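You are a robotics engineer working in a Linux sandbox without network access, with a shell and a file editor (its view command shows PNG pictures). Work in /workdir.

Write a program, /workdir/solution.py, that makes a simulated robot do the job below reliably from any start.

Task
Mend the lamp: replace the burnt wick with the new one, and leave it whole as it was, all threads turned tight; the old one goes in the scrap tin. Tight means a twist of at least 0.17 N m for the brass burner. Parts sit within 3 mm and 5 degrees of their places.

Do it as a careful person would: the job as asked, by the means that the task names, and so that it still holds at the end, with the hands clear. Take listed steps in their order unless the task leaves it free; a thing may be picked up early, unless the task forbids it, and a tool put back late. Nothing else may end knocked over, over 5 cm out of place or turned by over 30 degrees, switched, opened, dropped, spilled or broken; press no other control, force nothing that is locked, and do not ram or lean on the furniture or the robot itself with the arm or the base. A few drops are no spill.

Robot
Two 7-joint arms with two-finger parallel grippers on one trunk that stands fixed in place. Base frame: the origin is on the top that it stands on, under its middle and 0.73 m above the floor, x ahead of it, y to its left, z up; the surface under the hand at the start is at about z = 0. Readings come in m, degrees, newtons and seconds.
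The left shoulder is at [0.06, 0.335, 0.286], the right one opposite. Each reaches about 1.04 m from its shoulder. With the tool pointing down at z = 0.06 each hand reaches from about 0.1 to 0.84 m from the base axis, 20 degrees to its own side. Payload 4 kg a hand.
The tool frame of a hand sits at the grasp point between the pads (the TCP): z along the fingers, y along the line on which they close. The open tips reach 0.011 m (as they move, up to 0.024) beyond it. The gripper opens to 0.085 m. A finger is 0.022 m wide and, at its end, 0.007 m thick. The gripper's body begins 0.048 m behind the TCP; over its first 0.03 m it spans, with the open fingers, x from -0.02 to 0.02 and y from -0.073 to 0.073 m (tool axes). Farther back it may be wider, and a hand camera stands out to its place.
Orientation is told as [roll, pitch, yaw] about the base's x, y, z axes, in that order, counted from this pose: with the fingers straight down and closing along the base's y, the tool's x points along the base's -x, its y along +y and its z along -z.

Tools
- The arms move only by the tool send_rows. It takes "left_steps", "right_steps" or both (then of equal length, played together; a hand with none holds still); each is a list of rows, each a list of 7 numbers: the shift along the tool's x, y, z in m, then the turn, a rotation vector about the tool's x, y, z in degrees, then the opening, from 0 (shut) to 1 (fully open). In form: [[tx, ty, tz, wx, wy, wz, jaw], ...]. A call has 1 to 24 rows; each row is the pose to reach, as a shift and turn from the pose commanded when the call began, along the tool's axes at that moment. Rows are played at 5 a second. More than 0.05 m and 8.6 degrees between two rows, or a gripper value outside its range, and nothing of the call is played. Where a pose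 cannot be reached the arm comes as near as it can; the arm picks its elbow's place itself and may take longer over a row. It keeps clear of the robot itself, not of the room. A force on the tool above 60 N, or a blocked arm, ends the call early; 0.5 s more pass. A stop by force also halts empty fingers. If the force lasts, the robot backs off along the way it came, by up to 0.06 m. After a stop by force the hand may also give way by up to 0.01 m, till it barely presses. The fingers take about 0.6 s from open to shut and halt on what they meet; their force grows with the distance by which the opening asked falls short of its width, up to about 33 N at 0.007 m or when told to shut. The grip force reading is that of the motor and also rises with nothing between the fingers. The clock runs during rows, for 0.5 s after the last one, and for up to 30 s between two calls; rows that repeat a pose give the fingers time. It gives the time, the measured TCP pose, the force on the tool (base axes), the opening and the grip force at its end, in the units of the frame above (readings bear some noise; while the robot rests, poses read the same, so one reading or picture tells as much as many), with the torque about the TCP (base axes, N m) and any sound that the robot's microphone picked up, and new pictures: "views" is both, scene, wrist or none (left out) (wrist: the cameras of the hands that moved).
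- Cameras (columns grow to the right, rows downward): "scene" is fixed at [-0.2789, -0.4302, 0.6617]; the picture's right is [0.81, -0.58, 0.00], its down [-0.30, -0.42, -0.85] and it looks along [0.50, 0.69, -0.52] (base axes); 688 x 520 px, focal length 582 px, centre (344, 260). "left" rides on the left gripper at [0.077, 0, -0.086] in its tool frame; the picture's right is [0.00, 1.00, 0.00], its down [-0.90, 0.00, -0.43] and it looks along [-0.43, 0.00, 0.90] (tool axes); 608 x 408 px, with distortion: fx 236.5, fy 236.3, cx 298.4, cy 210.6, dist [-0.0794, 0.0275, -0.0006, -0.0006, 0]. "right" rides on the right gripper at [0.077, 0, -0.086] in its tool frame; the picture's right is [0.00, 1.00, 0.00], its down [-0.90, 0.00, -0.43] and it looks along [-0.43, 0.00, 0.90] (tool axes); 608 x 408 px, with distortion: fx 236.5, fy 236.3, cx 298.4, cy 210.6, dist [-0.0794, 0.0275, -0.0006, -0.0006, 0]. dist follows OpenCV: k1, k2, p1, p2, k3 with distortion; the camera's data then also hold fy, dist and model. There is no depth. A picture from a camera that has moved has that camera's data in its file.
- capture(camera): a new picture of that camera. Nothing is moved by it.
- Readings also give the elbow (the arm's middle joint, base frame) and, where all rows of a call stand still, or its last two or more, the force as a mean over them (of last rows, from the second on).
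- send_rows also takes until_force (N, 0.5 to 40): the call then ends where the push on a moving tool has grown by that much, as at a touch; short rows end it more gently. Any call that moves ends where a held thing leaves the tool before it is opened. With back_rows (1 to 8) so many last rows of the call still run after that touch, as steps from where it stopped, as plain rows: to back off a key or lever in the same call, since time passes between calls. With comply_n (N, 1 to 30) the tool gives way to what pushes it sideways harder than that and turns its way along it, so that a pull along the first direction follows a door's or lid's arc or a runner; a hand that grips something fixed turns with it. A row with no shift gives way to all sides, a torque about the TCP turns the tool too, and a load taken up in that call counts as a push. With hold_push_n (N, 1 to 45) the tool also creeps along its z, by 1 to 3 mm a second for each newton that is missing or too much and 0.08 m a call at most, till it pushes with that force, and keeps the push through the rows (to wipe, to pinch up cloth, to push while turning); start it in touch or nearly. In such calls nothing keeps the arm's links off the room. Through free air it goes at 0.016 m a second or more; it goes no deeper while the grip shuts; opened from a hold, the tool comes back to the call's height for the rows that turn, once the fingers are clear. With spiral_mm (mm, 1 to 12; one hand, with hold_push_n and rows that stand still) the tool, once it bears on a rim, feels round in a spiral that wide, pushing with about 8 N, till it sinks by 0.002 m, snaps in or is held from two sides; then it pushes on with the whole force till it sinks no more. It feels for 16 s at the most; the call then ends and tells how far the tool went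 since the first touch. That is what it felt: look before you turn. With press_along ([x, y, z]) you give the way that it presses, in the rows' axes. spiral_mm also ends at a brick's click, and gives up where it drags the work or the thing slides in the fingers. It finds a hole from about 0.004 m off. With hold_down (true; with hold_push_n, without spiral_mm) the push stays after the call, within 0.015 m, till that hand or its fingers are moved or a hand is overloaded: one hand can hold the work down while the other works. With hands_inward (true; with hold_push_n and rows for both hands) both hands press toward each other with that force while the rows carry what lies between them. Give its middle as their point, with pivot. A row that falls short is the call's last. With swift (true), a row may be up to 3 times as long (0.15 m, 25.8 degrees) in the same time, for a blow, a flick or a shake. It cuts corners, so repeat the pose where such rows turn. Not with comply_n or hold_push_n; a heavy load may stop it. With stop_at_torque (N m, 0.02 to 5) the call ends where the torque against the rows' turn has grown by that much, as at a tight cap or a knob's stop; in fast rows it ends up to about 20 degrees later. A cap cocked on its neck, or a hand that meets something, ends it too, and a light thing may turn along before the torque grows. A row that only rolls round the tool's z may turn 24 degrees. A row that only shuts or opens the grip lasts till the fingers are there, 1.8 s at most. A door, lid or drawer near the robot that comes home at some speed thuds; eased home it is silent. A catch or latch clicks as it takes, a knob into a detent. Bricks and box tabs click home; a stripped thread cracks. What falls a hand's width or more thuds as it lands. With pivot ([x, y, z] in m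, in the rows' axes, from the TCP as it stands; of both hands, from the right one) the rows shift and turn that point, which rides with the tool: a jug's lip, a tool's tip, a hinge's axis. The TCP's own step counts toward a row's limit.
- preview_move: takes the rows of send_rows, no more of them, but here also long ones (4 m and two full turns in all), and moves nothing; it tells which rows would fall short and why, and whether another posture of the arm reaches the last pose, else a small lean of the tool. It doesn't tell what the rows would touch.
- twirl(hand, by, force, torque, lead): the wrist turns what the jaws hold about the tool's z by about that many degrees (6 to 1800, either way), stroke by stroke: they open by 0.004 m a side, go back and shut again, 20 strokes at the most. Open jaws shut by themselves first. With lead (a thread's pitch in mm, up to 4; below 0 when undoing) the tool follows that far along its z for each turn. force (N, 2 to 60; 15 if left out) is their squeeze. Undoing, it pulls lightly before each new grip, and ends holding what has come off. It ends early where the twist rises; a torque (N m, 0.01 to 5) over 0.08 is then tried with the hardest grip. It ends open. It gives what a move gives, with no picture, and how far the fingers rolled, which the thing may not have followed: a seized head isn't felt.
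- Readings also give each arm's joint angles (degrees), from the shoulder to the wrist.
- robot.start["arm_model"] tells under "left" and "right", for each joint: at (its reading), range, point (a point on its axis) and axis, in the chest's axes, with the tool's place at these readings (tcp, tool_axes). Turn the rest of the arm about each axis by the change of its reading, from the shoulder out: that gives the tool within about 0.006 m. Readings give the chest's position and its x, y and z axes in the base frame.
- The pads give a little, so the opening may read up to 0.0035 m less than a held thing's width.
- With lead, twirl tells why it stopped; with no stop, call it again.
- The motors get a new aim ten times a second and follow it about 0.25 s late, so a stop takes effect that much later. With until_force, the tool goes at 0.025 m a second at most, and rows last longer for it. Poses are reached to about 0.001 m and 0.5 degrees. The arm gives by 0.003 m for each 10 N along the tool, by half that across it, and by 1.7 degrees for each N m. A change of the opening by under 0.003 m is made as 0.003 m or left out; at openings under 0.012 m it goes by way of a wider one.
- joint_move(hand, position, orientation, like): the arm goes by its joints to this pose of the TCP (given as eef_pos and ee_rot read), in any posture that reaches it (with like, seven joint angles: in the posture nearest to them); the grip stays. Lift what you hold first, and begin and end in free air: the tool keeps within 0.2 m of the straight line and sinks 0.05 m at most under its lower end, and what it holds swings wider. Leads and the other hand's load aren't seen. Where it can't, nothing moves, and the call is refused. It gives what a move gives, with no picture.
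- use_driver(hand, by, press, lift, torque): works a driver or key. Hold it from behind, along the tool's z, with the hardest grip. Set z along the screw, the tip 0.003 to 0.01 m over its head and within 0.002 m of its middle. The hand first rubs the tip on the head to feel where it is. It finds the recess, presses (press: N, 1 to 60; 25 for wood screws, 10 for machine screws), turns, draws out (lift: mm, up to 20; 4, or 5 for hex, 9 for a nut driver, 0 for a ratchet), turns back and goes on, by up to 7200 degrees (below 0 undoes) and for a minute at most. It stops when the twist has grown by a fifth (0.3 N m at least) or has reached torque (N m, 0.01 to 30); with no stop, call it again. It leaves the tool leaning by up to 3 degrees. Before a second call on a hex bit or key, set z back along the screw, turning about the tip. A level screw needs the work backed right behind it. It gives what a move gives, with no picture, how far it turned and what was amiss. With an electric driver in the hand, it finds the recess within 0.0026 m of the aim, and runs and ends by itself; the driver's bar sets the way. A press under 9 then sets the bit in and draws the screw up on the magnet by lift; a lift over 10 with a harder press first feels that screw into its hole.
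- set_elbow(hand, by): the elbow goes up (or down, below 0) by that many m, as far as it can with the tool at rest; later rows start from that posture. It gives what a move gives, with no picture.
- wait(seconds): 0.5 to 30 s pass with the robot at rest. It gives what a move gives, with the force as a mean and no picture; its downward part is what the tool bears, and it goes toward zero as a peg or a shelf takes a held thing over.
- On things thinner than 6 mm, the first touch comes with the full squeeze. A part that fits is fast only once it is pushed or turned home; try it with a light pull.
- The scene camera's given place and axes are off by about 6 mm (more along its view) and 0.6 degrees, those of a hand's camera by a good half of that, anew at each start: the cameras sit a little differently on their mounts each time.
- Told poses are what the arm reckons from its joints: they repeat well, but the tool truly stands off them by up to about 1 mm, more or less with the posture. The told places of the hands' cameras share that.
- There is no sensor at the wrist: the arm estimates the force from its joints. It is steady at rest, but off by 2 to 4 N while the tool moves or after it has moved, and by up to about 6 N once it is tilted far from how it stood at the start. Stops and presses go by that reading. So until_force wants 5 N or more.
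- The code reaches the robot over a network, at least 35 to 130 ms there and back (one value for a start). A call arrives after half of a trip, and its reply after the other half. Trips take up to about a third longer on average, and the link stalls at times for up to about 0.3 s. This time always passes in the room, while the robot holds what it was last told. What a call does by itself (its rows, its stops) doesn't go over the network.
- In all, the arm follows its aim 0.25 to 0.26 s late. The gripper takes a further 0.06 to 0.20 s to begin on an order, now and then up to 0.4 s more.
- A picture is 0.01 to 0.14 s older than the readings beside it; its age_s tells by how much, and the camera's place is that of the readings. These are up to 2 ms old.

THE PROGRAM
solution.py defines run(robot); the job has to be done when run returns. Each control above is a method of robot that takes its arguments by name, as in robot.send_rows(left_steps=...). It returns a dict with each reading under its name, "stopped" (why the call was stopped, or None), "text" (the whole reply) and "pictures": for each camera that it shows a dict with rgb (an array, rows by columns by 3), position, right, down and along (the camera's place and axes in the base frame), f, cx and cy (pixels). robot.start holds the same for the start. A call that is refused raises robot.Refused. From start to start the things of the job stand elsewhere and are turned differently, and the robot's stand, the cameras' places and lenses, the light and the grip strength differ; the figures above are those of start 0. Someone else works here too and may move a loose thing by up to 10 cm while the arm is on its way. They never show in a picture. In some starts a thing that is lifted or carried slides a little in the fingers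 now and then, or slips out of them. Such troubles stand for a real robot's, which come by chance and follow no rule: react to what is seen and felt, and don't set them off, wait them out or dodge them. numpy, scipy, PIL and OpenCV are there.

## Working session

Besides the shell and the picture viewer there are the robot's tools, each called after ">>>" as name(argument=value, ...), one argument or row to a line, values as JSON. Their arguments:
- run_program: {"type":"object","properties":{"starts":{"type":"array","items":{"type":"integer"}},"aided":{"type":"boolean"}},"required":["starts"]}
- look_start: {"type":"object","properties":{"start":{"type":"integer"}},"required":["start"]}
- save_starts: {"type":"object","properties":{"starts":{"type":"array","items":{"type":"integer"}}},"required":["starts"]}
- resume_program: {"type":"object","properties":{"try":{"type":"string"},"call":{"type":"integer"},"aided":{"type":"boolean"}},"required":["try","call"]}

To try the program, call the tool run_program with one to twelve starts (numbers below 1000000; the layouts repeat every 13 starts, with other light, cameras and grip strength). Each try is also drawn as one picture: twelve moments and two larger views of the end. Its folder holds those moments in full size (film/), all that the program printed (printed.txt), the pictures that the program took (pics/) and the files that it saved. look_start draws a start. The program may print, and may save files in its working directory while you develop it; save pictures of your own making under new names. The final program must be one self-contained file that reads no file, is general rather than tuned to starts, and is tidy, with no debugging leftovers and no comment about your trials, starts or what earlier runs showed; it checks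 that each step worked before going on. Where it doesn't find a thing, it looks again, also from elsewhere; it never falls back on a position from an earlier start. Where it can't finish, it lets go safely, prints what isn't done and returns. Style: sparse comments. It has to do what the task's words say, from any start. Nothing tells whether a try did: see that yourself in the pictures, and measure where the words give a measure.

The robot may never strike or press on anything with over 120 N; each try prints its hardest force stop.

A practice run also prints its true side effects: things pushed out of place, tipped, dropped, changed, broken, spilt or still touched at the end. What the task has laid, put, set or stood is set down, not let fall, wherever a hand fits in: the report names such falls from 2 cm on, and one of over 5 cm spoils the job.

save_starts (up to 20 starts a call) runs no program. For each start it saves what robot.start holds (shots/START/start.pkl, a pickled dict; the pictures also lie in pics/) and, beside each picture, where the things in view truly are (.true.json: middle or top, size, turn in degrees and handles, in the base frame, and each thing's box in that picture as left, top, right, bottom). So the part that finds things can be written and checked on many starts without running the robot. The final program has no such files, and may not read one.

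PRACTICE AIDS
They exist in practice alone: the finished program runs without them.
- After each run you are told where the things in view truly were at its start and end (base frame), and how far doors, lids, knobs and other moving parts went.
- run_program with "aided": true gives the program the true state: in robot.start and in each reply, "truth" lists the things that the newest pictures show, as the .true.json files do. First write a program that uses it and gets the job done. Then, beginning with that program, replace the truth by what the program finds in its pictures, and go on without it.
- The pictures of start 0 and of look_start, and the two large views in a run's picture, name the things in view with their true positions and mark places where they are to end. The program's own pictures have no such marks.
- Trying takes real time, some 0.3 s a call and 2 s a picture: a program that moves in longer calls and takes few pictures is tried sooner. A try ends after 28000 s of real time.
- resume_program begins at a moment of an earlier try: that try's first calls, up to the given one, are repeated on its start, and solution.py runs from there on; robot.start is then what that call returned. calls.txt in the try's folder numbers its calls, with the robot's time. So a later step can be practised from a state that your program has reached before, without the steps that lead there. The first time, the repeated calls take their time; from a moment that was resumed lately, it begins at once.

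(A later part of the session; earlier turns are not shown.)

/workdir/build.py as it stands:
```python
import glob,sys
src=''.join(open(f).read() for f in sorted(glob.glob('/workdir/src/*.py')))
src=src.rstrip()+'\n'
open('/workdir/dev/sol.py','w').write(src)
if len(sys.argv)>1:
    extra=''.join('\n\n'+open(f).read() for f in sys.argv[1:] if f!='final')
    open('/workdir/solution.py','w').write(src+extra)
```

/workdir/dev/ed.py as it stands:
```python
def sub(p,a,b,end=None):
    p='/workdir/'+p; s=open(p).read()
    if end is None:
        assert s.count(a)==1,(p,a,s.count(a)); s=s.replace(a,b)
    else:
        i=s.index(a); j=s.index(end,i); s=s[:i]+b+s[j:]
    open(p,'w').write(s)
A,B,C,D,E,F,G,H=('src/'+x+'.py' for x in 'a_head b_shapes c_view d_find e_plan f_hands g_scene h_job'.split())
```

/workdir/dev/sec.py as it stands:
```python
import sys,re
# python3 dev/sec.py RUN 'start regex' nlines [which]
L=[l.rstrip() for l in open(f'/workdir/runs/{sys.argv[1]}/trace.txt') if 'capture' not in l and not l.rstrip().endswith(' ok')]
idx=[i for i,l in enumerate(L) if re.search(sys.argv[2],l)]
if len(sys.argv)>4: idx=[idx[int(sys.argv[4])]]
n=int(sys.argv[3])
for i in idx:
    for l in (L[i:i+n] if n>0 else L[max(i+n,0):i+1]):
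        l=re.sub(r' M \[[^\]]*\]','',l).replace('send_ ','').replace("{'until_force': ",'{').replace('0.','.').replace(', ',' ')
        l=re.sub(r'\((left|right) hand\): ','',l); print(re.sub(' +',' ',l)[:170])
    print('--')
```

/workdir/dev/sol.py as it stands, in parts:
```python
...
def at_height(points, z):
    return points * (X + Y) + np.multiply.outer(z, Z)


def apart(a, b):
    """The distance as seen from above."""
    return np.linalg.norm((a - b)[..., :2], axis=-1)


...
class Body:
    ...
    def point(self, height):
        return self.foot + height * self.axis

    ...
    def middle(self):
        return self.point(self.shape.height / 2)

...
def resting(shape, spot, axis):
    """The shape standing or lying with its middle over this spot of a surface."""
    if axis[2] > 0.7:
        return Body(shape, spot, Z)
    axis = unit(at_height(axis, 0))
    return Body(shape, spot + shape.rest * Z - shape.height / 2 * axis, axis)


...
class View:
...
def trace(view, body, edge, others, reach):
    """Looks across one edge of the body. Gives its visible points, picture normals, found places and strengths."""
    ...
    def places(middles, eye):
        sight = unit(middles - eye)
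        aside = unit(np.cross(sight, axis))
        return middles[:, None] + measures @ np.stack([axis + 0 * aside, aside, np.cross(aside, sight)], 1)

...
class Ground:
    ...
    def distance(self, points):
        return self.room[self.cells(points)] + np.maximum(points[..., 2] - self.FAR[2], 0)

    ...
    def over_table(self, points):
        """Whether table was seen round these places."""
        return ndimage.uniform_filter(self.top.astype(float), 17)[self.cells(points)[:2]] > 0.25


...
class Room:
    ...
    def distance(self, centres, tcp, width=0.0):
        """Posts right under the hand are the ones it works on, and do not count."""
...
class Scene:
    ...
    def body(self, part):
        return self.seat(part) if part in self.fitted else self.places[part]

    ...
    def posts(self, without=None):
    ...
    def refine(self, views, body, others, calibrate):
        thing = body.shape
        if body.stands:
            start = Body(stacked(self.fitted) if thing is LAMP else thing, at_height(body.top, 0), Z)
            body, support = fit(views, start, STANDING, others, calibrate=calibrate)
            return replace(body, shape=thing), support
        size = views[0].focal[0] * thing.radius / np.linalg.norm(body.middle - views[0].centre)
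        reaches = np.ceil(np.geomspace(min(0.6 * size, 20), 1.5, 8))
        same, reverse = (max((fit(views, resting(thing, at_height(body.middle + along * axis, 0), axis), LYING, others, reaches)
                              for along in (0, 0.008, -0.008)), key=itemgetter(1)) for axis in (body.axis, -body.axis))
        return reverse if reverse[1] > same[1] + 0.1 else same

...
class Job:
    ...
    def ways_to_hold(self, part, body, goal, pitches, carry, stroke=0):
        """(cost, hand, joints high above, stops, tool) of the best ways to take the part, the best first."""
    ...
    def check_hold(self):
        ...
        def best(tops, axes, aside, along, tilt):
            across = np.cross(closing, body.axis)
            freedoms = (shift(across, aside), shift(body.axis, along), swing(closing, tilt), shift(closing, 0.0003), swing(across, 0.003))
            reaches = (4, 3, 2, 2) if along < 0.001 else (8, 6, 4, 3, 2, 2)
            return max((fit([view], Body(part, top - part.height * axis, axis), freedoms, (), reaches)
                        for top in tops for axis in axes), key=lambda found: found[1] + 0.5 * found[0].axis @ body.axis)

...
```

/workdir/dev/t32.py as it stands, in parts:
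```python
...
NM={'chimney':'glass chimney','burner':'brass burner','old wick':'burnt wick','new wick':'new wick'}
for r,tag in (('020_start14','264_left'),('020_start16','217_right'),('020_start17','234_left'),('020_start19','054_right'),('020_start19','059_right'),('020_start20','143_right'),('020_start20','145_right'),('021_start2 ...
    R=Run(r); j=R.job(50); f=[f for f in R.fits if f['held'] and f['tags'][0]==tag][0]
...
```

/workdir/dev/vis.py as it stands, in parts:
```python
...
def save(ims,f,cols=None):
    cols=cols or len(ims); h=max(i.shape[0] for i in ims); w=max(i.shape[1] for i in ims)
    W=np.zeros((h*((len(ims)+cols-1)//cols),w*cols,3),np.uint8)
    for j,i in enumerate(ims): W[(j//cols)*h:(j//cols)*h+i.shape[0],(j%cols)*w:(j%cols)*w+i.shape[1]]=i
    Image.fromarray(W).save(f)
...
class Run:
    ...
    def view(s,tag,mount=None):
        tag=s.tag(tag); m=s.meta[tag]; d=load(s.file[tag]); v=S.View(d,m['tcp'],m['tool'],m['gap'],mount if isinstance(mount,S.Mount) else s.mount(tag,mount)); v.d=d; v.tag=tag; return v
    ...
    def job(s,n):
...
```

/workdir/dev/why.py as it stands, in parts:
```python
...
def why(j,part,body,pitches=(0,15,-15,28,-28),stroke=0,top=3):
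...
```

```bash
cd /workdir && python3 - <<'E'
import sys; sys.path.insert(0,'/workdir/dev')
from ed import *
sub(H,'key=lambda found: found[1] + 0.5 * found[0].axis @ body.axis)','key=itemgetter(1))')
E
python3 build.py dev/trace.py dev/drop.py
```

```text
(no output)
```

>>> run_program(
  starts=[39,40,41,42,43,44,45,46,47,48,49,50],
  aided=true,
)

```text
start 39: the program ran to its end; ended at 731 s after 407 calls; force stops 0; side effects: none; picture: runs/022_start39/film.png
truly, at the start (base frame, m): oil lamp base middle [0.122, 0.166, 0.081], turned -65.0 degrees; new wick middle [0.242, 0.047, 0.023], turned 43.0 degrees; glass chimney middle [0.122, 0.166, 0.203], turned -65.0 degrees; brass burner middle [0.122, 0.166, 0.135], turned -65.0 degrees; burnt wick middle [0.122, 0.166, 0.143], turned -65.0 degrees; paraffin scrap top [0.193, -0.07, 0.004], turned -56.0 degrees; lamp leaflet middle [0.454, 0.276, 0.133], turned -99.0 degrees
truly, at the end (base frame, m): oil lamp base middle [0.123, 0.167, 0.081], turned -68.0 degrees; new wick middle [0.122, 0.167, 0.143], turned 125.0 degrees; glass chimney middle [0.122, 0.168, 0.203], turned 30.0 degrees; brass burner middle [0.123, 0.167, 0.135], turned 158.0 degrees; burnt wick middle [0.193, -0.07, 0.027], turned 70.0 degrees; paraffin scrap top [0.193, -0.07, 0.004], turned -56.0 degrees
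Trying again: stopped in row 4 (right hand): the held thing left the tool; the commanded pose is now the measured one
test drop of the burner from [0.183, 0.175, 0.187]
Trying again: dropped for the test
The lamp is mended.
clock 731 calls 407 cpu 51

start 40: the program ran to its end; ended at 412 s after 232 calls; force stops 0; side effects: paraffin wick old was dropped, not set down; picture: runs/022_start40/film.png
truly, at the start (base frame, m): oil lamp base middle [0.245, 0.257, 0.081], turned -136.0 degrees; new wick middle [0.128, 0.081, 0.023], turned 145.0 degrees; glass chimney middle [0.245, 0.257, 0.203], turned -136.0 degrees; brass burner middle [0.245, 0.257, 0.135], turned -136.0 degrees; burnt wick middle [0.245, 0.257, 0.143], turned -136.0 degrees; paraffin scrap top [0.054, 0.191, 0.004], turned -69.0 degrees; lamp leaflet middle [0.342, 0.64, 0.133], turned -109.0 degrees
truly, at the end (base frame, m): oil lamp base middle [0.245, 0.256, 0.081], turned -136.0 degrees; new wick middle [0.128, 0.081, 0.023], turned 145.0 degrees; glass chimney middle [0.314, 0.105, 0.075], turned -137.0 degrees; brass burner middle [0.18, -0.03, 0.023], turned 65.0 degrees; burnt wick middle [0.108, 0.233, 0.012], turned 173.0 degrees; paraffin scrap top [0.054, 0.191, 0.004], turned -69.0 degrees
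test drop of the old wick from [0.165, 0.175, 0.035]
Trying again: dropped for the test
Stopping: no hand reaches the old wick
Not done: old wick into the tin, new wick onto the lamp, burner onto the lamp, chimney onto the lamp, burner tight
clock 412 calls 232 cpu 30

start 41: the program ran to its end; ended at 840 s after 462 calls; force stops 0; side effects: none; picture: runs/022_start41/film.png
truly, at the start (base frame, m): oil lamp base middle [0.13, 0.139, 0.081], turned -127.0 degrees; new wick middle [0.169, -0.094, 0.023], turned -83.0 degrees; glass chimney middle [0.13, 0.139, 0.203], turned -127.0 degrees; brass burner middle [0.13, 0.139, 0.135], turned -127.0 degrees; burnt wick middle [0.13, 0.139, 0.143], turned -127.0 degrees; paraffin scrap top [0.135, -0.2, 0.004], turned -96.0 degrees; lamp leaflet middle [0.449, 0.289, 0.133], turned -105.0 degrees
truly, at the end (base frame, m): oil lamp base middle [0.13, 0.139, 0.081], turned -134.0 degrees; new wick middle [0.13, 0.139, 0.143], turned -174.0 degrees; glass chimney middle [0.088, -0.045, 0.075], turned 139.0 degrees; brass burner middle [0.13, 0.139, 0.135], turned 32.0 degrees; burnt wick middle [0.138, -0.199, 0.017], turned -171.0 degrees; paraffin scrap top [0.135, -0.2, 0.004], turned -96.0 degrees; scrap tin middle [0.135, -0.2, 0.013], turned -96.0 degrees
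test drop of the old wick from [0.121, -0.049, 0.034]
Trying again: dropped for the test
test drop of the chimney from [0.136, 0.096, 0.187]
Trying again: dropped for the test
Trying again: the chimney has moved
Trying again: the left hand fell short
clear', 0, 0.008, -0.03), ('clear', 0.15, 0.008, 0.026)), edges=(('rim', (0.15, 0.0178), 'warm'), ('rim', (0.15, 0.0159), 'cool'), ('rim', (0.001, 0.0214), 'warm'), ('side', (0.07, 0.145, 0.0176, 0.0176), 'any'), ('side', (0.002, 0.035, 0.0206, 0.0206), 'warm')), outline=(('end', (0.0, 0.021), 'grey'), ('side', (0.003, 0.038, 0.0205, 0.0205), 'grey'), ('side', (0.056, 0.1, 0.0166, 0.0166), 'grey'), ('side', (0.115, 0.147, 0.0166, 0.0166), 'grey'), ('end', (0.15, 0.017), 'grey')), solids=(), likely=0.4, enough=0.4, seat=0.128, meets=0.146, rest=0.02, hold=0.127, lying_hold=0.115, width=0.0353)

clock 840 calls 462 cpu 65

start 42: the program ran to its end; ended at 476 s after 277 calls; force stops 0; side effects: none; picture: runs/022_start42/film.png
truly, at the start (base frame, m): oil lamp base middle [0.172, 0.213, 0.081], turned -99.0 degrees; new wick middle [0.137, 0.011, 0.023], turned -180.0 degrees; glass chimney middle [0.172, 0.213, 0.203], turned -99.0 degrees; brass burner middle [0.172, 0.213, 0.135], turned -99.0 degrees; burnt wick middle [0.172, 0.213, 0.143], turned -99.0 degrees; paraffin scrap top [0.135, -0.2, 0.004], turned -96.0 degrees; lamp leaflet middle [0.439, 0.427, 0.133], turned -95.0 degrees
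truly, at the end (base frame, m): oil lamp base middle [0.172, 0.213, 0.081], turned -99.0 degrees; new wick middle [0.172, 0.213, 0.143], turned -95.0 degrees; glass chimney middle [0.35, 0.121, 0.075], turned -102.0 degrees; brass burner middle [0.288, 0.21, 0.026], turned 63.0 degrees; burnt wick middle [0.135, -0.201, 0.027], turned -7.0 degrees; paraffin scrap top [0.135, -0.2, 0.004], turned -96.0 degrees
test drop of the burner from [0.22, 0.087, 0.187]
Trying again: dropped for the test
Trying again: the burner has moved
Stopping: no hand reaches the burner
Not done: burner onto the lamp, chimney onto the lamp, burner tight
clock 476 calls 277 cpu 39

start 43: the program ran to its end; ended at 423 s after 226 calls; force stops 0; side effects: paraffin wick old on the floor; paraffin wick old was dropped, not set down; picture: runs/022_start43/film.png
truly, at the start (base frame, m): oil lamp base middle [0.151, 0.041, 0.081], turned 136.0 degrees; glass chimney middle [0.151, 0.041, 0.203], turned 136.0 degrees; brass burner middle [0.151, 0.041, 0.135], turned 136.0 degrees; burnt wick middle [0.151, 0.041, 0.143], turned 136.0 degrees; paraffin scrap top [0.226, 0.296, 0.004], turned -112.0 degrees
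truly, at the end (base frame, m): oil lamp base middle [0.151, 0.041, 0.081], turned 136.0 degrees; new wick middle [0.039, 0.216, 0.023], turned -168.0 degrees; glass chimney middle [0.241, -0.075, 0.075], turned 139.0 degrees; brass burner middle [0.241, 0.151, 0.023], turned -104.0 degrees; burnt wick middle [0.3, 0.144, -0.717], turned 123.0 degrees; paraffin scrap top [0.226, 0.296, 0.004], turned -112.0 degrees
test drop of the old wick from [0.245, 0.111, 0.145]
Trying again: dropped for the test
Stopping: cannot find the old wick
Not done: old wick into the tin, new wick onto the lamp, burner onto the lamp, chimney onto the lamp, burner tight
clock 423 calls 226 cpu 43

start 44: the program ran to its end; ended at 3506 s after 1431 calls; force stops 0; side effects: paraffin wick old was dropped, not set down; picture: runs/022_start44/film.png
truly, at the start (base frame, m): oil lamp base middle [0.176, 0.165, 0.081], turned -95.0 degrees; new wick middle [0.161, 0.056, 0.023], turned -25.0 degrees; glass chimney middle [0.176, 0.165, 0.203], turned -95.0 degrees; brass burner middle [0.176, 0.165, 0.135], turned -95.0 degrees; burnt wick middle [0.176, 0.165, 0.143], turned -95.0 degrees; lamp leaflet middle [0.41, 0.438, 0.133], turned -77.0 degrees
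truly, at the end (base frame, m): oil lamp base middle [0.176, 0.165, 0.081], turned -95.0 degrees; new wick middle [0.161, 0.056, 0.023], turned -25.0 degrees; glass chimney middle [0.27, -0.015, 0.075], turned -95.0 degrees; brass burner middle [0.33, 0.105, 0.023], turned 115.0 degrees; burnt wick middle [0.193, 0.012, 0.023], turned 96.0 degrees
test drop of the old wick from [0.176, 0.098, 0.187]
Trying again: dropped for the test
Trying again: the old wick is not to be seen
Trying again: the old wick is not to be seen
Trying again: the old wick is not to be seen
Trying again: the old wick is not to be seen
Trying again: the old wick is not to be seen
Trying again: the old wick is not to be seen
Trying again: the old wick is not to be seen
Trying again: the old wick is not to be seen
Trying again: the old wick is not to be seen
Trying again: the old wick is not to be seen
Trying again: the old wick is not to be seen
Trying again: the old wick is not to be seen
Trying again: the old wick is not to be seen
Trying again: the old wick is not to be seen
Trying again: the old wick is not to be seen
Trying again: the old wick is not to be seen
Trying again: the old wick has moved
Trying again: the old wick is not to be seen
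Stopping: too many attempts
Not done: old wick into the tin, new wick onto the lamp, burner onto the lamp, chimney onto the lamp, burner tight
clock 3506 calls 1431 cpu 373

start 45: the program ran to its end; ended at 366 s after 194 calls; force stops 0; side effects: paraffin burner on the floor; picture: runs/022_start45/film.png
truly, at the start (base frame, m): oil lamp base middle [0.019, -0.15, 0.081], turned 45.0 degrees; new wick middle [0.147, -0.03, 0.023], turned -10.0 degrees; glass chimney middle [0.019, -0.15, 0.203], turned 45.0 degrees; brass burner middle [0.019, -0.15, 0.135], turned 45.0 degrees; burnt wick middle [0.019, -0.15, 0.143], turned 45.0 degrees; paraffin scrap top [0.015, 0.15, 0.004], turned 84.0 degrees
truly, at the end (base frame, m): oil lamp base middle [0.019, -0.15, 0.081], turned 45.0 degrees; new wick middle [0.147, -0.03, 0.023], turned -10.0 degrees; glass chimney middle [0.15, -0.211, 0.075], turned 85.0 degrees; brass burner middle [0.229, 0.21, -0.707], turned 107.0 degrees; burnt wick middle [0.019, -0.15, 0.143], turned 45.0 degrees; paraffin scrap top [0.015, 0.15, 0.004], turned 84.0 degrees
test drop of the burner from [0.085, -0.135, 0.187]
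Trying again: dropped for the test
Stopping: cannot find the burner
Not done: old wick into the tin, new wick onto the lamp, burner onto the lamp, chimney onto the lamp, burner tight
clock 366 calls 194 cpu 25

start 46: the program ran to its end; ended at 413 s after 236 calls; force stops 0; side effects: none; picture: runs/022_start46/film.png
truly, at the start (base frame, m): oil lamp base middle [0.208, 0.181, 0.081], turned -126.0 degrees; new wick middle [0.016, 0.131, 0.023], turned -67.0 degrees; glass chimney middle [0.208, 0.181, 0.203], turned -126.0 degrees; brass burner middle [0.208, 0.181, 0.135], turned -126.0 degrees; burnt wick middle [0.208, 0.181, 0.143], turned -126.0 degrees; paraffin scrap top [0.135, -0.1, 0.004], turned -96.0 degrees; lamp leaflet middle [0.304, 0.513, 0.133], turned -76.0 degrees
truly, at the end (base frame, m): oil lamp base middle [0.208, 0.181, 0.081], turned -126.0 degrees; new wick middle [0.016, 0.131, 0.023], turned -67.0 degrees; glass chimney middle [0.3, 0.045, 0.075], turned -123.0 degrees; brass burner middle [0.331, -0.074, 0.023], turned -42.0 degrees; burnt wick middle [0.258, 0.018, 0.013], turned -167.0 degrees; paraffin scrap top [0.135, -0.1, 0.004], turned -96.0 degrees
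test drop of the old wick from [0.13, -0.018, 0.075]
Trying again: dropped for the test
Trying again: the old wick has moved
Stopping: no hand reaches the old wick
Not done: old wick into the tin, new wick onto the lamp, burner onto the lamp, chimney onto the lamp, burner tight
clock 413 calls 236 cpu 31

start 47: the program ran to its end; ended at 467 s after 248 calls; force stops 0; side effects: paraffin wick on the floor; picture: runs/022_start47/film.png
truly, at the start (base frame, m): oil lamp base middle [0.142, 0.189, 0.081], turned -93.0 degrees; new wick middle [0.084, 0.009, 0.023], turned 12.0 degrees; glass chimney middle [0.142, 0.189, 0.203], turned -93.0 degrees; brass burner middle [0.142, 0.189, 0.135], turned -93.0 degrees; burnt wick middle [0.142, 0.189, 0.143], turned -93.0 degrees; paraffin scrap top [0.135, -0.1, 0.004], turned -96.0 degrees; lamp leaflet middle [0.453, 0.419, 0.133], turned -105.0 degrees; scrap tin middle [0.135, -0.1, 0.013], turned -96.0 degrees
truly, at the end (base frame, m): oil lamp base middle [0.142, 0.189, 0.081], turned -93.0 degrees; glass chimney middle [0.286, 0.044, 0.075], turned -93.0 degrees; brass burner middle [0.181, 0.044, 0.023], turned 113.0 degrees; burnt wick middle [0.135, -0.1, 0.027], turned 42.0 degrees; paraffin scrap top [0.135, -0.1, 0.004], turned -96.0 degrees
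test drop of the new wick from [0.109, 0.217, 0.187]
Trying again: dropped for the test
Stopping: cannot find the new wick
Not done: new wick onto the lamp, burner onto the lamp, chimney onto the lamp, burner tight
clock 466 calls 248 cpu 44

start 48: the program ran to its end; ended at 391 s after 235 calls; force stops 0; side effects: paraffin wick old was dropped, not set down; picture: runs/022_start48/film.png
truly, at the start (base frame, m): oil lamp base middle [0.153, 0.079, 0.081], turned -129.0 degrees; new wick middle [0.048, -0.164, 0.023], turned -17.0 degrees; glass chimney middle [0.153, 0.079, 0.203], turned -129.0 degrees; brass burner middle [0.153, 0.079, 0.135], turned -129.0 degrees; burnt wick middle [0.153, 0.079, 0.143], turned -129.0 degrees; paraffin scrap top [0.178, -0.177, 0.004], turned -7.0 degrees; lamp leaflet middle [0.458, 0.258, 0.133], turned -84.0 degrees; scrap tin middle [0.178, -0.177, 0.013], turned -7.0 degrees
truly, at the end (base frame, m): oil lamp base middle [0.153, 0.079, 0.081], turned -129.0 degrees; new wick middle [0.048, -0.164, 0.023], turned -17.0 degrees; glass chimney middle [0.301, -0.06, 0.075], turned -129.0 degrees; brass burner middle [0.191, -0.071, 0.023], turned 64.0 degrees; burnt wick middle [0.108, 0.013, 0.013], turned -111.0 degrees; paraffin scrap top [0.178, -0.178, 0.004], turned -7.0 degrees
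test drop of the burner from [0.276, 0.054, 0.075]
Trying again: dropped for the test
test drop of the old wick from [0.16, -0.022, 0.091]
Trying again: dropped for the test
Stopping: no hand reaches the old wick
Not done: old wick into the tin, new wick onto the lamp, burner onto the lamp, chimney onto the lamp, burner tight
clock 391 calls 235 cpu 32

start 49: the program ran to its end; ended at 560 s after 340 calls; force stops 0; side effects: none; picture: runs/022_start49/film.png
truly, at the start (base frame, m): oil lamp base middle [0.328, -0.057, 0.081], turned -85.0 degrees; new wick middle [0.158, -0.121, 0.023], turned -114.0 degrees; glass chimney middle [0.328, -0.057, 0.203], turned -85.0 degrees; brass burner middle [0.328, -0.057, 0.135], turned -85.0 degrees; burnt wick middle [0.328, -0.057, 0.143], turned -85.0 degrees; paraffin scrap top [0.02, -0.17, 0.004], turned 73.0 degrees; lamp leaflet middle [0.292, 0.341, 0.133], turned -80.0 degrees
truly, at the end (base frame, m): oil lamp base middle [0.328, -0.057, 0.081], turned -85.0 degrees; new wick middle [0.327, -0.056, 0.143], turned -74.0 degrees; glass chimney middle [0.327, -0.057, 0.203], turned -85.0 degrees; brass burner middle [0.328, -0.057, 0.135], turned 69.0 degrees; burnt wick middle [0.021, -0.17, 0.027], turned 140.0 degrees; paraffin scrap top [0.02, -0.17, 0.004], turned 73.0 degrees
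The lamp is mended.
clock 560 calls 340 cpu 39

start 50: the program ran to its end; ended at 593 s after 311 calls; force stops 0; side effects: none; picture: runs/022_start50/film.png
truly, at the start (base frame, m): oil lamp base middle [0.135, 0.187, 0.081], turned -68.0 degrees; new wick middle [0.208, -0.036, 0.023], turned -48.0 degrees; glass chimney middle [0.135, 0.187, 0.203], turned -68.0 degrees; brass burner middle [0.135, 0.187, 0.135], turned -68.0 degrees; burnt wick middle [0.135, 0.187, 0.143], turned -68.0 degrees; lamp leaflet middle [0.379, 0.278, 0.133], turned -76.0 degrees
truly, at the end (base frame, m): oil lamp base middle [0.135, 0.187, 0.081], turned -68.0 degrees; new wick middle [0.208, -0.036, 0.023], turned -48.0 degrees; glass chimney middle [0.239, 0.074, 0.075], turned -67.0 degrees; brass burner middle [0.269, -0.075, 0.023], turned 57.0 degrees; burnt wick middle [0.167, -0.036, 0.013], turned -42.0 degrees; paraffin scrap top [0.135, -0.2, 0.004], turned -96.0 degrees
test drop of the burner from [0.3, -0.105, 0.035]
Trying again: dropped for the test
Trying again: stopped in row 4 (left hand): the held thing left the tool; the commanded pose is now the measured one
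test drop of the old wick from [0.149, -0.073, 0.035]
Trying again: dropped for the test
Stopping: no hand reaches the old wick
Not done: old wick into the tin, new wick onto the lamp, burner onto the lamp, chimney onto the lamp, burner tight
clock 593 calls 311 cpu 52
```

```bash
cd /workdir && for r in 022_start39 022_start50 020_start24; do python3 dev/sec.py $r 'Trouble.*left the tool' -4;  python3 dev/sec.py $r 'Trouble.*left the tool' 12 | grep -E "find|fit|on_seat|hold"; done; grep -B3 -A22 Traceback runs/022_start41/trace.txt | cut -c1-160 | grep -v "^    " | head -20; grep -l "left the tool" runs/*/trace.txt; ls runs/*/trace.txt | wc -l
```

```text
 fit ['213_right'] burner@[.2547 .1356 .0] ax[-.001 .0 1.0] moved [-.2 .1 .0] sup .60
 [214] 355s r n1 [.2552 .1355 .0261] [-.1 .0 -59.8] F [.3 -.5 1.6] gap .05
> place lamp t=355
 [216] 357s r n10 [.2549 .1352 .0966] [.1 .1 -59.9] F [.3 -.7 .2] gap .0 STOP row 4 the held thing left the tool
!! Trouble stopped in row 4 the held thing left the tool; the commanded pose is now the measured one
--
> ways_to_hold burner burner@[.1223 .1667 .115] ax[.001 .0 1.0] t=361
 -> hold 199_left old wick@[.1353 .1865 .187] ax[.003 .002 1.0] tcp at .0358 best .88
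 [200] 335s l n4 [.1306 .1062 .2223] [.0 -14.1 125.0] F [-.9 -.4 -.4] gap .0225
 [201] 338s l n11 [.1248 -.0275 .0702] [-.1 -14.3 172.3] F [-2.0 .5 1.8] gap .0225
 [202] 339s l n7 [.1212 -.0945 .0826] [-.3 -14.0 -163.7] F [-1.1 .9 .1] gap .0 STOP row 4 the held thing left the tool
!! Trouble stopped in row 4 the held thing left the tool; the commanded pose is now the measured one
--
> ways_to_hold old wick old wick@[.1352 .1865 .12] ax[-.001 -.001 1.0] t=343
 fit ['244_left'] burner@[.2834 -.2463 .0601] ax[.0 .001 1.0] moved [.2 .0 .2] sup .56
 fit ['244_left'] burner@[.2829 -.2462 .0603] ax[.004 .0 1.0] moved [-.2 .1 .3] sup .56
 [245] 411s l n5 [.2352 -.1823 .086] [-.1 -28.1 5.2] F [2.1 .2 -1.4] gap .0503
 [246] 413s l n10 [.1489 -.0714 .1354] [-.2 -28.0 41.6] F [2.8 -.6 -1.4] gap .0 STOP row 8 the held thing left the tool
!! Trouble stopped in row 8 the held thing left the tool; the commanded pose is now the measured one
--
> ways_to_hold burner burner@[.1348 .1872 .1151] ax[-.001 -.001 1.0] t=418
> recover t=838
  [461] 839s send_ l n1  [0.1642, -0.0883, 0.1439] [-0.3, 72.6, -30.4] F [-0.9, 0.6, 2.6] M [0.06, -0.29, -0.18] gap 0.0624  
  [462] 840s send_ l n6  [0.165, -0.0897, 0.1556] [-0.4, 72.6, -30.0] F [-0.3, -0.4, 2.4] M [0.17, -0.22, -0.29] gap 0.0624  
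Traceback (most recent call last):
  File "solution.py", line 1662, in run
  File "solution.py", line 1567, in run
  File "solution.py", line 1100, in work
  File "solution.py", line 1655, in _jstep
  File "solution.py", line 1089, in step
  File "solution.py", line 906, in body
KeyError: Shape(name='chimney', height=0.15, radius=0.0215, spots=(('glass', 0.005, 0.009, 0), ('glass', 0.04, 0.009, 0), ('glass', 0.075, 0.009, 0), ('glass', 

runs/019_start2/trace.txt
runs/020_start24/trace.txt
runs/022_start39/trace.txt
runs/022_start50/trace.txt
47
```

```bash
cd /workdir && cat > dev/t33.py <<'E'
from why import *
import sys
for r,part in (('022_start40',S.OLD_WICK),('022_start42',S.BURNER),('022_start46',S.OLD_WICK),('022_start48',S.OLD_WICK),('022_start50',S.OLD_WICK)):
    R=Run(r); j=R.job(9999); b=j.scene.places[part]; print(r,b.middle,b.axis,{k.name:v.middle[:2] for k,v in j.scene.places.items()})
    why(j,part,b,top=1)
E
python3 dev/t33.py | grep -v "high robot"; python3 - <<'E'
import sys; sys.path.insert(0,'dev')
from vis import *
ims=[]
for r in (40,42,44,46,48,50):
    R=Run(f'022_start{r}'); t=list(R.meta)[-1 if r!=44 else 75]; ims.append(R.view(t).d['rgb'])
save(ims,'tmp/a.png',3)
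E
```

```text
022_start40 [0.108 0.24  0.013] [0. 1. 0.] {'lamp': array([0.245, 0.256]), 'tin': array([0.055, 0.195]), 'new wick': array([0.129, 0.081]), 'chimney': array([0.314, 0.105]), 'burner': array([ 0.18, -0.03]), 'old wick': array([0.108, 0.24 ])}
left 19.90 (19.90) [ 0.  0. 90.]
    low robot 0.097(rod6,ball4) things 0.028(ball5) table 0.141 joint3 0.00 unseen2 0.165 elbow 0.70 q [ 49.  11. -12. 145.  47.   2. -17.]
right 15.47 (15.47) [  0. -20.  90.]
    low robot 0.021(rod1,ball0) things -0.018(ball0) table 0.051 joint6 0.54 unseen1 0.187 elbow 0.58 q [  90.   45.    9.  102.  -33.   15. -144.]
022_start42 [0.287 0.211 0.025] [-0.843  0.538  0.004] {'lamp': array([0.172, 0.213]), 'tin': array([ 0.135, -0.2  ]), 'chimney': array([0.345, 0.12 ]), 'burner': array([0.287, 0.211])}
left 13.12 (13.12) [  0.   0. -33.]
    low robot 0.099(rod0,ball10) things -0.005(ball10) table 0.051 joint3 0.05 unseen0 0.171 elbow 0.63 q [  54.   35.   36.  142.  -67.   21. -105.]
right 12.76 (12.76) [  0.   0. -33.]
    low robot 0.099(rod1,ball10) things -0.005(ball10) table 0.051 joint5 1.00 unseen0 0.206 elbow 0.49 q [ 47.  62. -41.  73.  42.  60.  53.]
022_start46 [0.258 0.018 0.013] [-0.166  0.986  0.   ] {'lamp': array([0.209, 0.182]), 'tin': array([ 0.14 , -0.105]), 'new wick': array([0.02 , 0.128]), 'chimney': array([0.301, 0.044]), 'burner': array([ 0.331, -0.074]), 'old wick': array([0.258, 0.018])}
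left 15.96 (15.96) [  0. -20. 100.]
    low robot 0.077(rod7,ball19) things -0.012(ball3) table 0.051 joint3 0.72 unseen1 0.183 elbow 0.54 q [ 91.  53.  45. 104. -30.  58.  49.]
right 15.96 (15.96) [  0. -20. 100.]
    low robot 0.125(rod4,ball6) things -0.012(ball3) table 0.051 joint3 0.28 unseen2 0.194 elbow 0.61 q [  30.   40.  -25.  129.   23.    1. -152.]
022_start48 [0.101 0.013 0.013] [-0.966  0.259  0.   ] {'lamp': array([0.152, 0.079]), 'tin': array([ 0.18, -0.18]), 'new wick': array([ 0.048, -0.164]), 'chimney': array([ 0.301, -0.06 ]), 'burner': array([ 0.19, -0.07]), 'old wick': array([0.101, 0.013])}
left 21.32 (21.32) [  0.   0. 165.]
    low robot -0.010(rod6,ball8) things -0.031(ball5) table 0.052 joint3 0.27 unseen1 0.223 elbow 0.60 q [  52.   43.  -44.  130.   62.   32. -130.]
right 21.31 (21.31) [  0.   0. 165.]
    low robot -0.010(rod6,ball8) things -0.031(ball5) table 0.052 joint3 0.32 unseen1 0.096 elbow 0.61 q [110.  39.  36. 126. -48.  29. -51.]
022_start50 [ 0.176 -0.034  0.013] [0.707 0.707 0.   ] {'lamp': array([0.135, 0.188]), 'tin': array([ 0.135, -0.205]), 'new wick': array([ 0.21 , -0.034]), 'chimney': array([0.239, 0.075]), 'burner': array([ 0.27 , -0.075]), 'old wick': array([ 0.176, -0.034])}
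left 13.38 (13.38) [ -0. -20.  45.]
    low robot 0.035(rod4,ball6) things -0.005(ball2) table 0.051 joint3 0.66 unseen1 0.230 elbow 0.59 q [ 73.  45. -18. 107.  37.  50.  19.]
right 14.23 (14.23) [ 0.  0. 45.]
    low robot 0.057(rod5,ball6) things -0.008(ball2) table 0.052 joint3 0.29 unseen2 0.209 elbow 0.60 q [ 37.  43. -44. 128.  60.  33.  97.]
```

View /workdir/tmp/a.png

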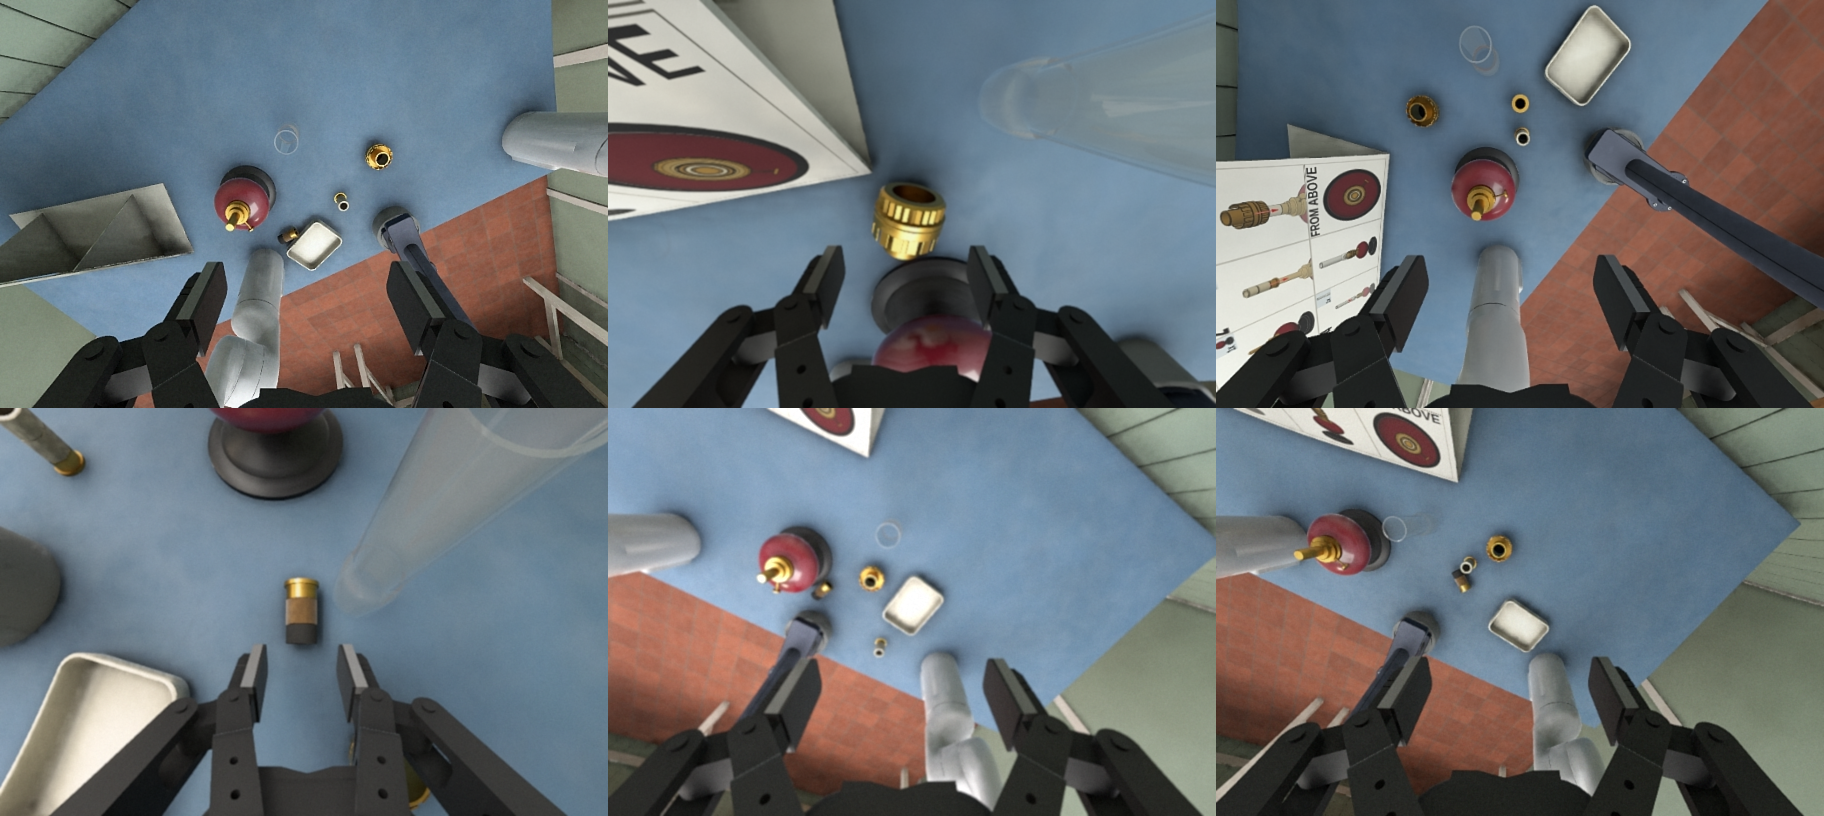

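```bash
cd /workdir && cp -r src tmp/src_022 && cat > dev/mc.py <<'E'
"Monte Carlo: how often can a dropped part be taken?  python3 dev/mc.py N"
from vis import *
import sys,time
rng=np.random.default_rng(1); N=int(sys.argv[1]); res={}
RUNS=['020_start13','020_start14','020_start15','020_start16','020_start17','020_start18','021_start21','020_start20','020_start23','021_start22','021_start24']
for r in RUNS:
    R=Run(r); st=[s for s in R.L['states'] if not s['fitted'] and not s['missing']][0]; j=R.job(st['n']); sc=j.scene; base=dict(sc.places)
    for it in range(N):
        part=[S.OLD_WICK,S.NEW_WICK,S.BURNER,S.CHIMNEY][it%4]; lying=it%8<6 if part is not S.BURNER else it%8<4
        sc.places={k:v for k,v in base.items() if k is not part}; posts=sc.posts()+[(0,0,.052,1),(.06,.33,.05,1),(.06,-.33,.05,1)]
        def free(b):
            P=np.array([b.point(h) for h in np.linspace(0,part.height,6)]); rad=part.radius*(.85 if lying else 1)
            tin=sc.places[S.TIN]; d=np.abs((P-tin.middle)@np.array([tin.axis,np.cross(S.Z,tin.axis)]).T)-(.06,.045)
            ok=np.linalg.norm(np.maximum(d,0),axis=1).min()>rad
            for x,y,rr,top in posts:
                if S.apart(np.array([x,y,0]),tin.middle)>.05: ok&=S.apart(P,np.array([x,y,0])).min()>rr+rad
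            return ok and sc.ground.distance(P+.03*S.Z).min()>rad and sc.ground.over_table(b.middle)
        while True:
            a=rng.uniform(0,6.28); c=S.at_height(base[S.LAMP].foot,0)+np.append(rng.normal(0,.12,2),0)+[.03,-.05,0]; ax=np.array([np.cos(a),np.sin(a),0]) if lying else S.Z
            b=S.resting(part,c,ax)
            if free(b) and c[0]>0: break
        if lying:
            for _ in range(int(rng.exponential(50))):
                b2=S.replace(b,foot=b.foot+.002*np.cross(S.Z,ax))
                if not free(b2) or b2.middle[0]<0: break
                b=b2
        sc.places[part]=b; t=time.time()
        def can():
            return bool(j.ways_to_hold(part,b,None,(0,14,-14,27,-27,40,-40),False))
        ok=can(); ok2=ok
        if not ok:
            sc.places={k:v for k,v in sc.places.items() if k in (S.LAMP,S.TIN,part)}; ok2=can()
            if len(sys.argv)>2 and not ok2: print(r,part.name,lying,b.middle.round(3),'lamp',S.apart(b.middle,base[S.LAMP].foot).round(3),'tin',S.apart(b.middle,base[S.TIN].middle).round(3),'ground',sc.ground.distance(b.middle+.05*S.Z).round(3))
        res.setdefault((part.name,lying),[]).append((ok,ok2))
for k,v in sorted(res.items()): print(k,len(v),np.mean(v,0).round(2))
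E
time python3 dev/mc.py 16
```

```text
('burner', False) 22 [0.82 0.86]
('burner', True) 22 [0.45 0.59]
('chimney', False) 22 [1. 1.]
('chimney', True) 22 [0.55 0.55]
('new wick', True) 44 [0.39 0.59]
('old wick', True) 44 [0.32 0.52]
real	1m2.876s
user	1m2.217s
sys	0m0.569s
```

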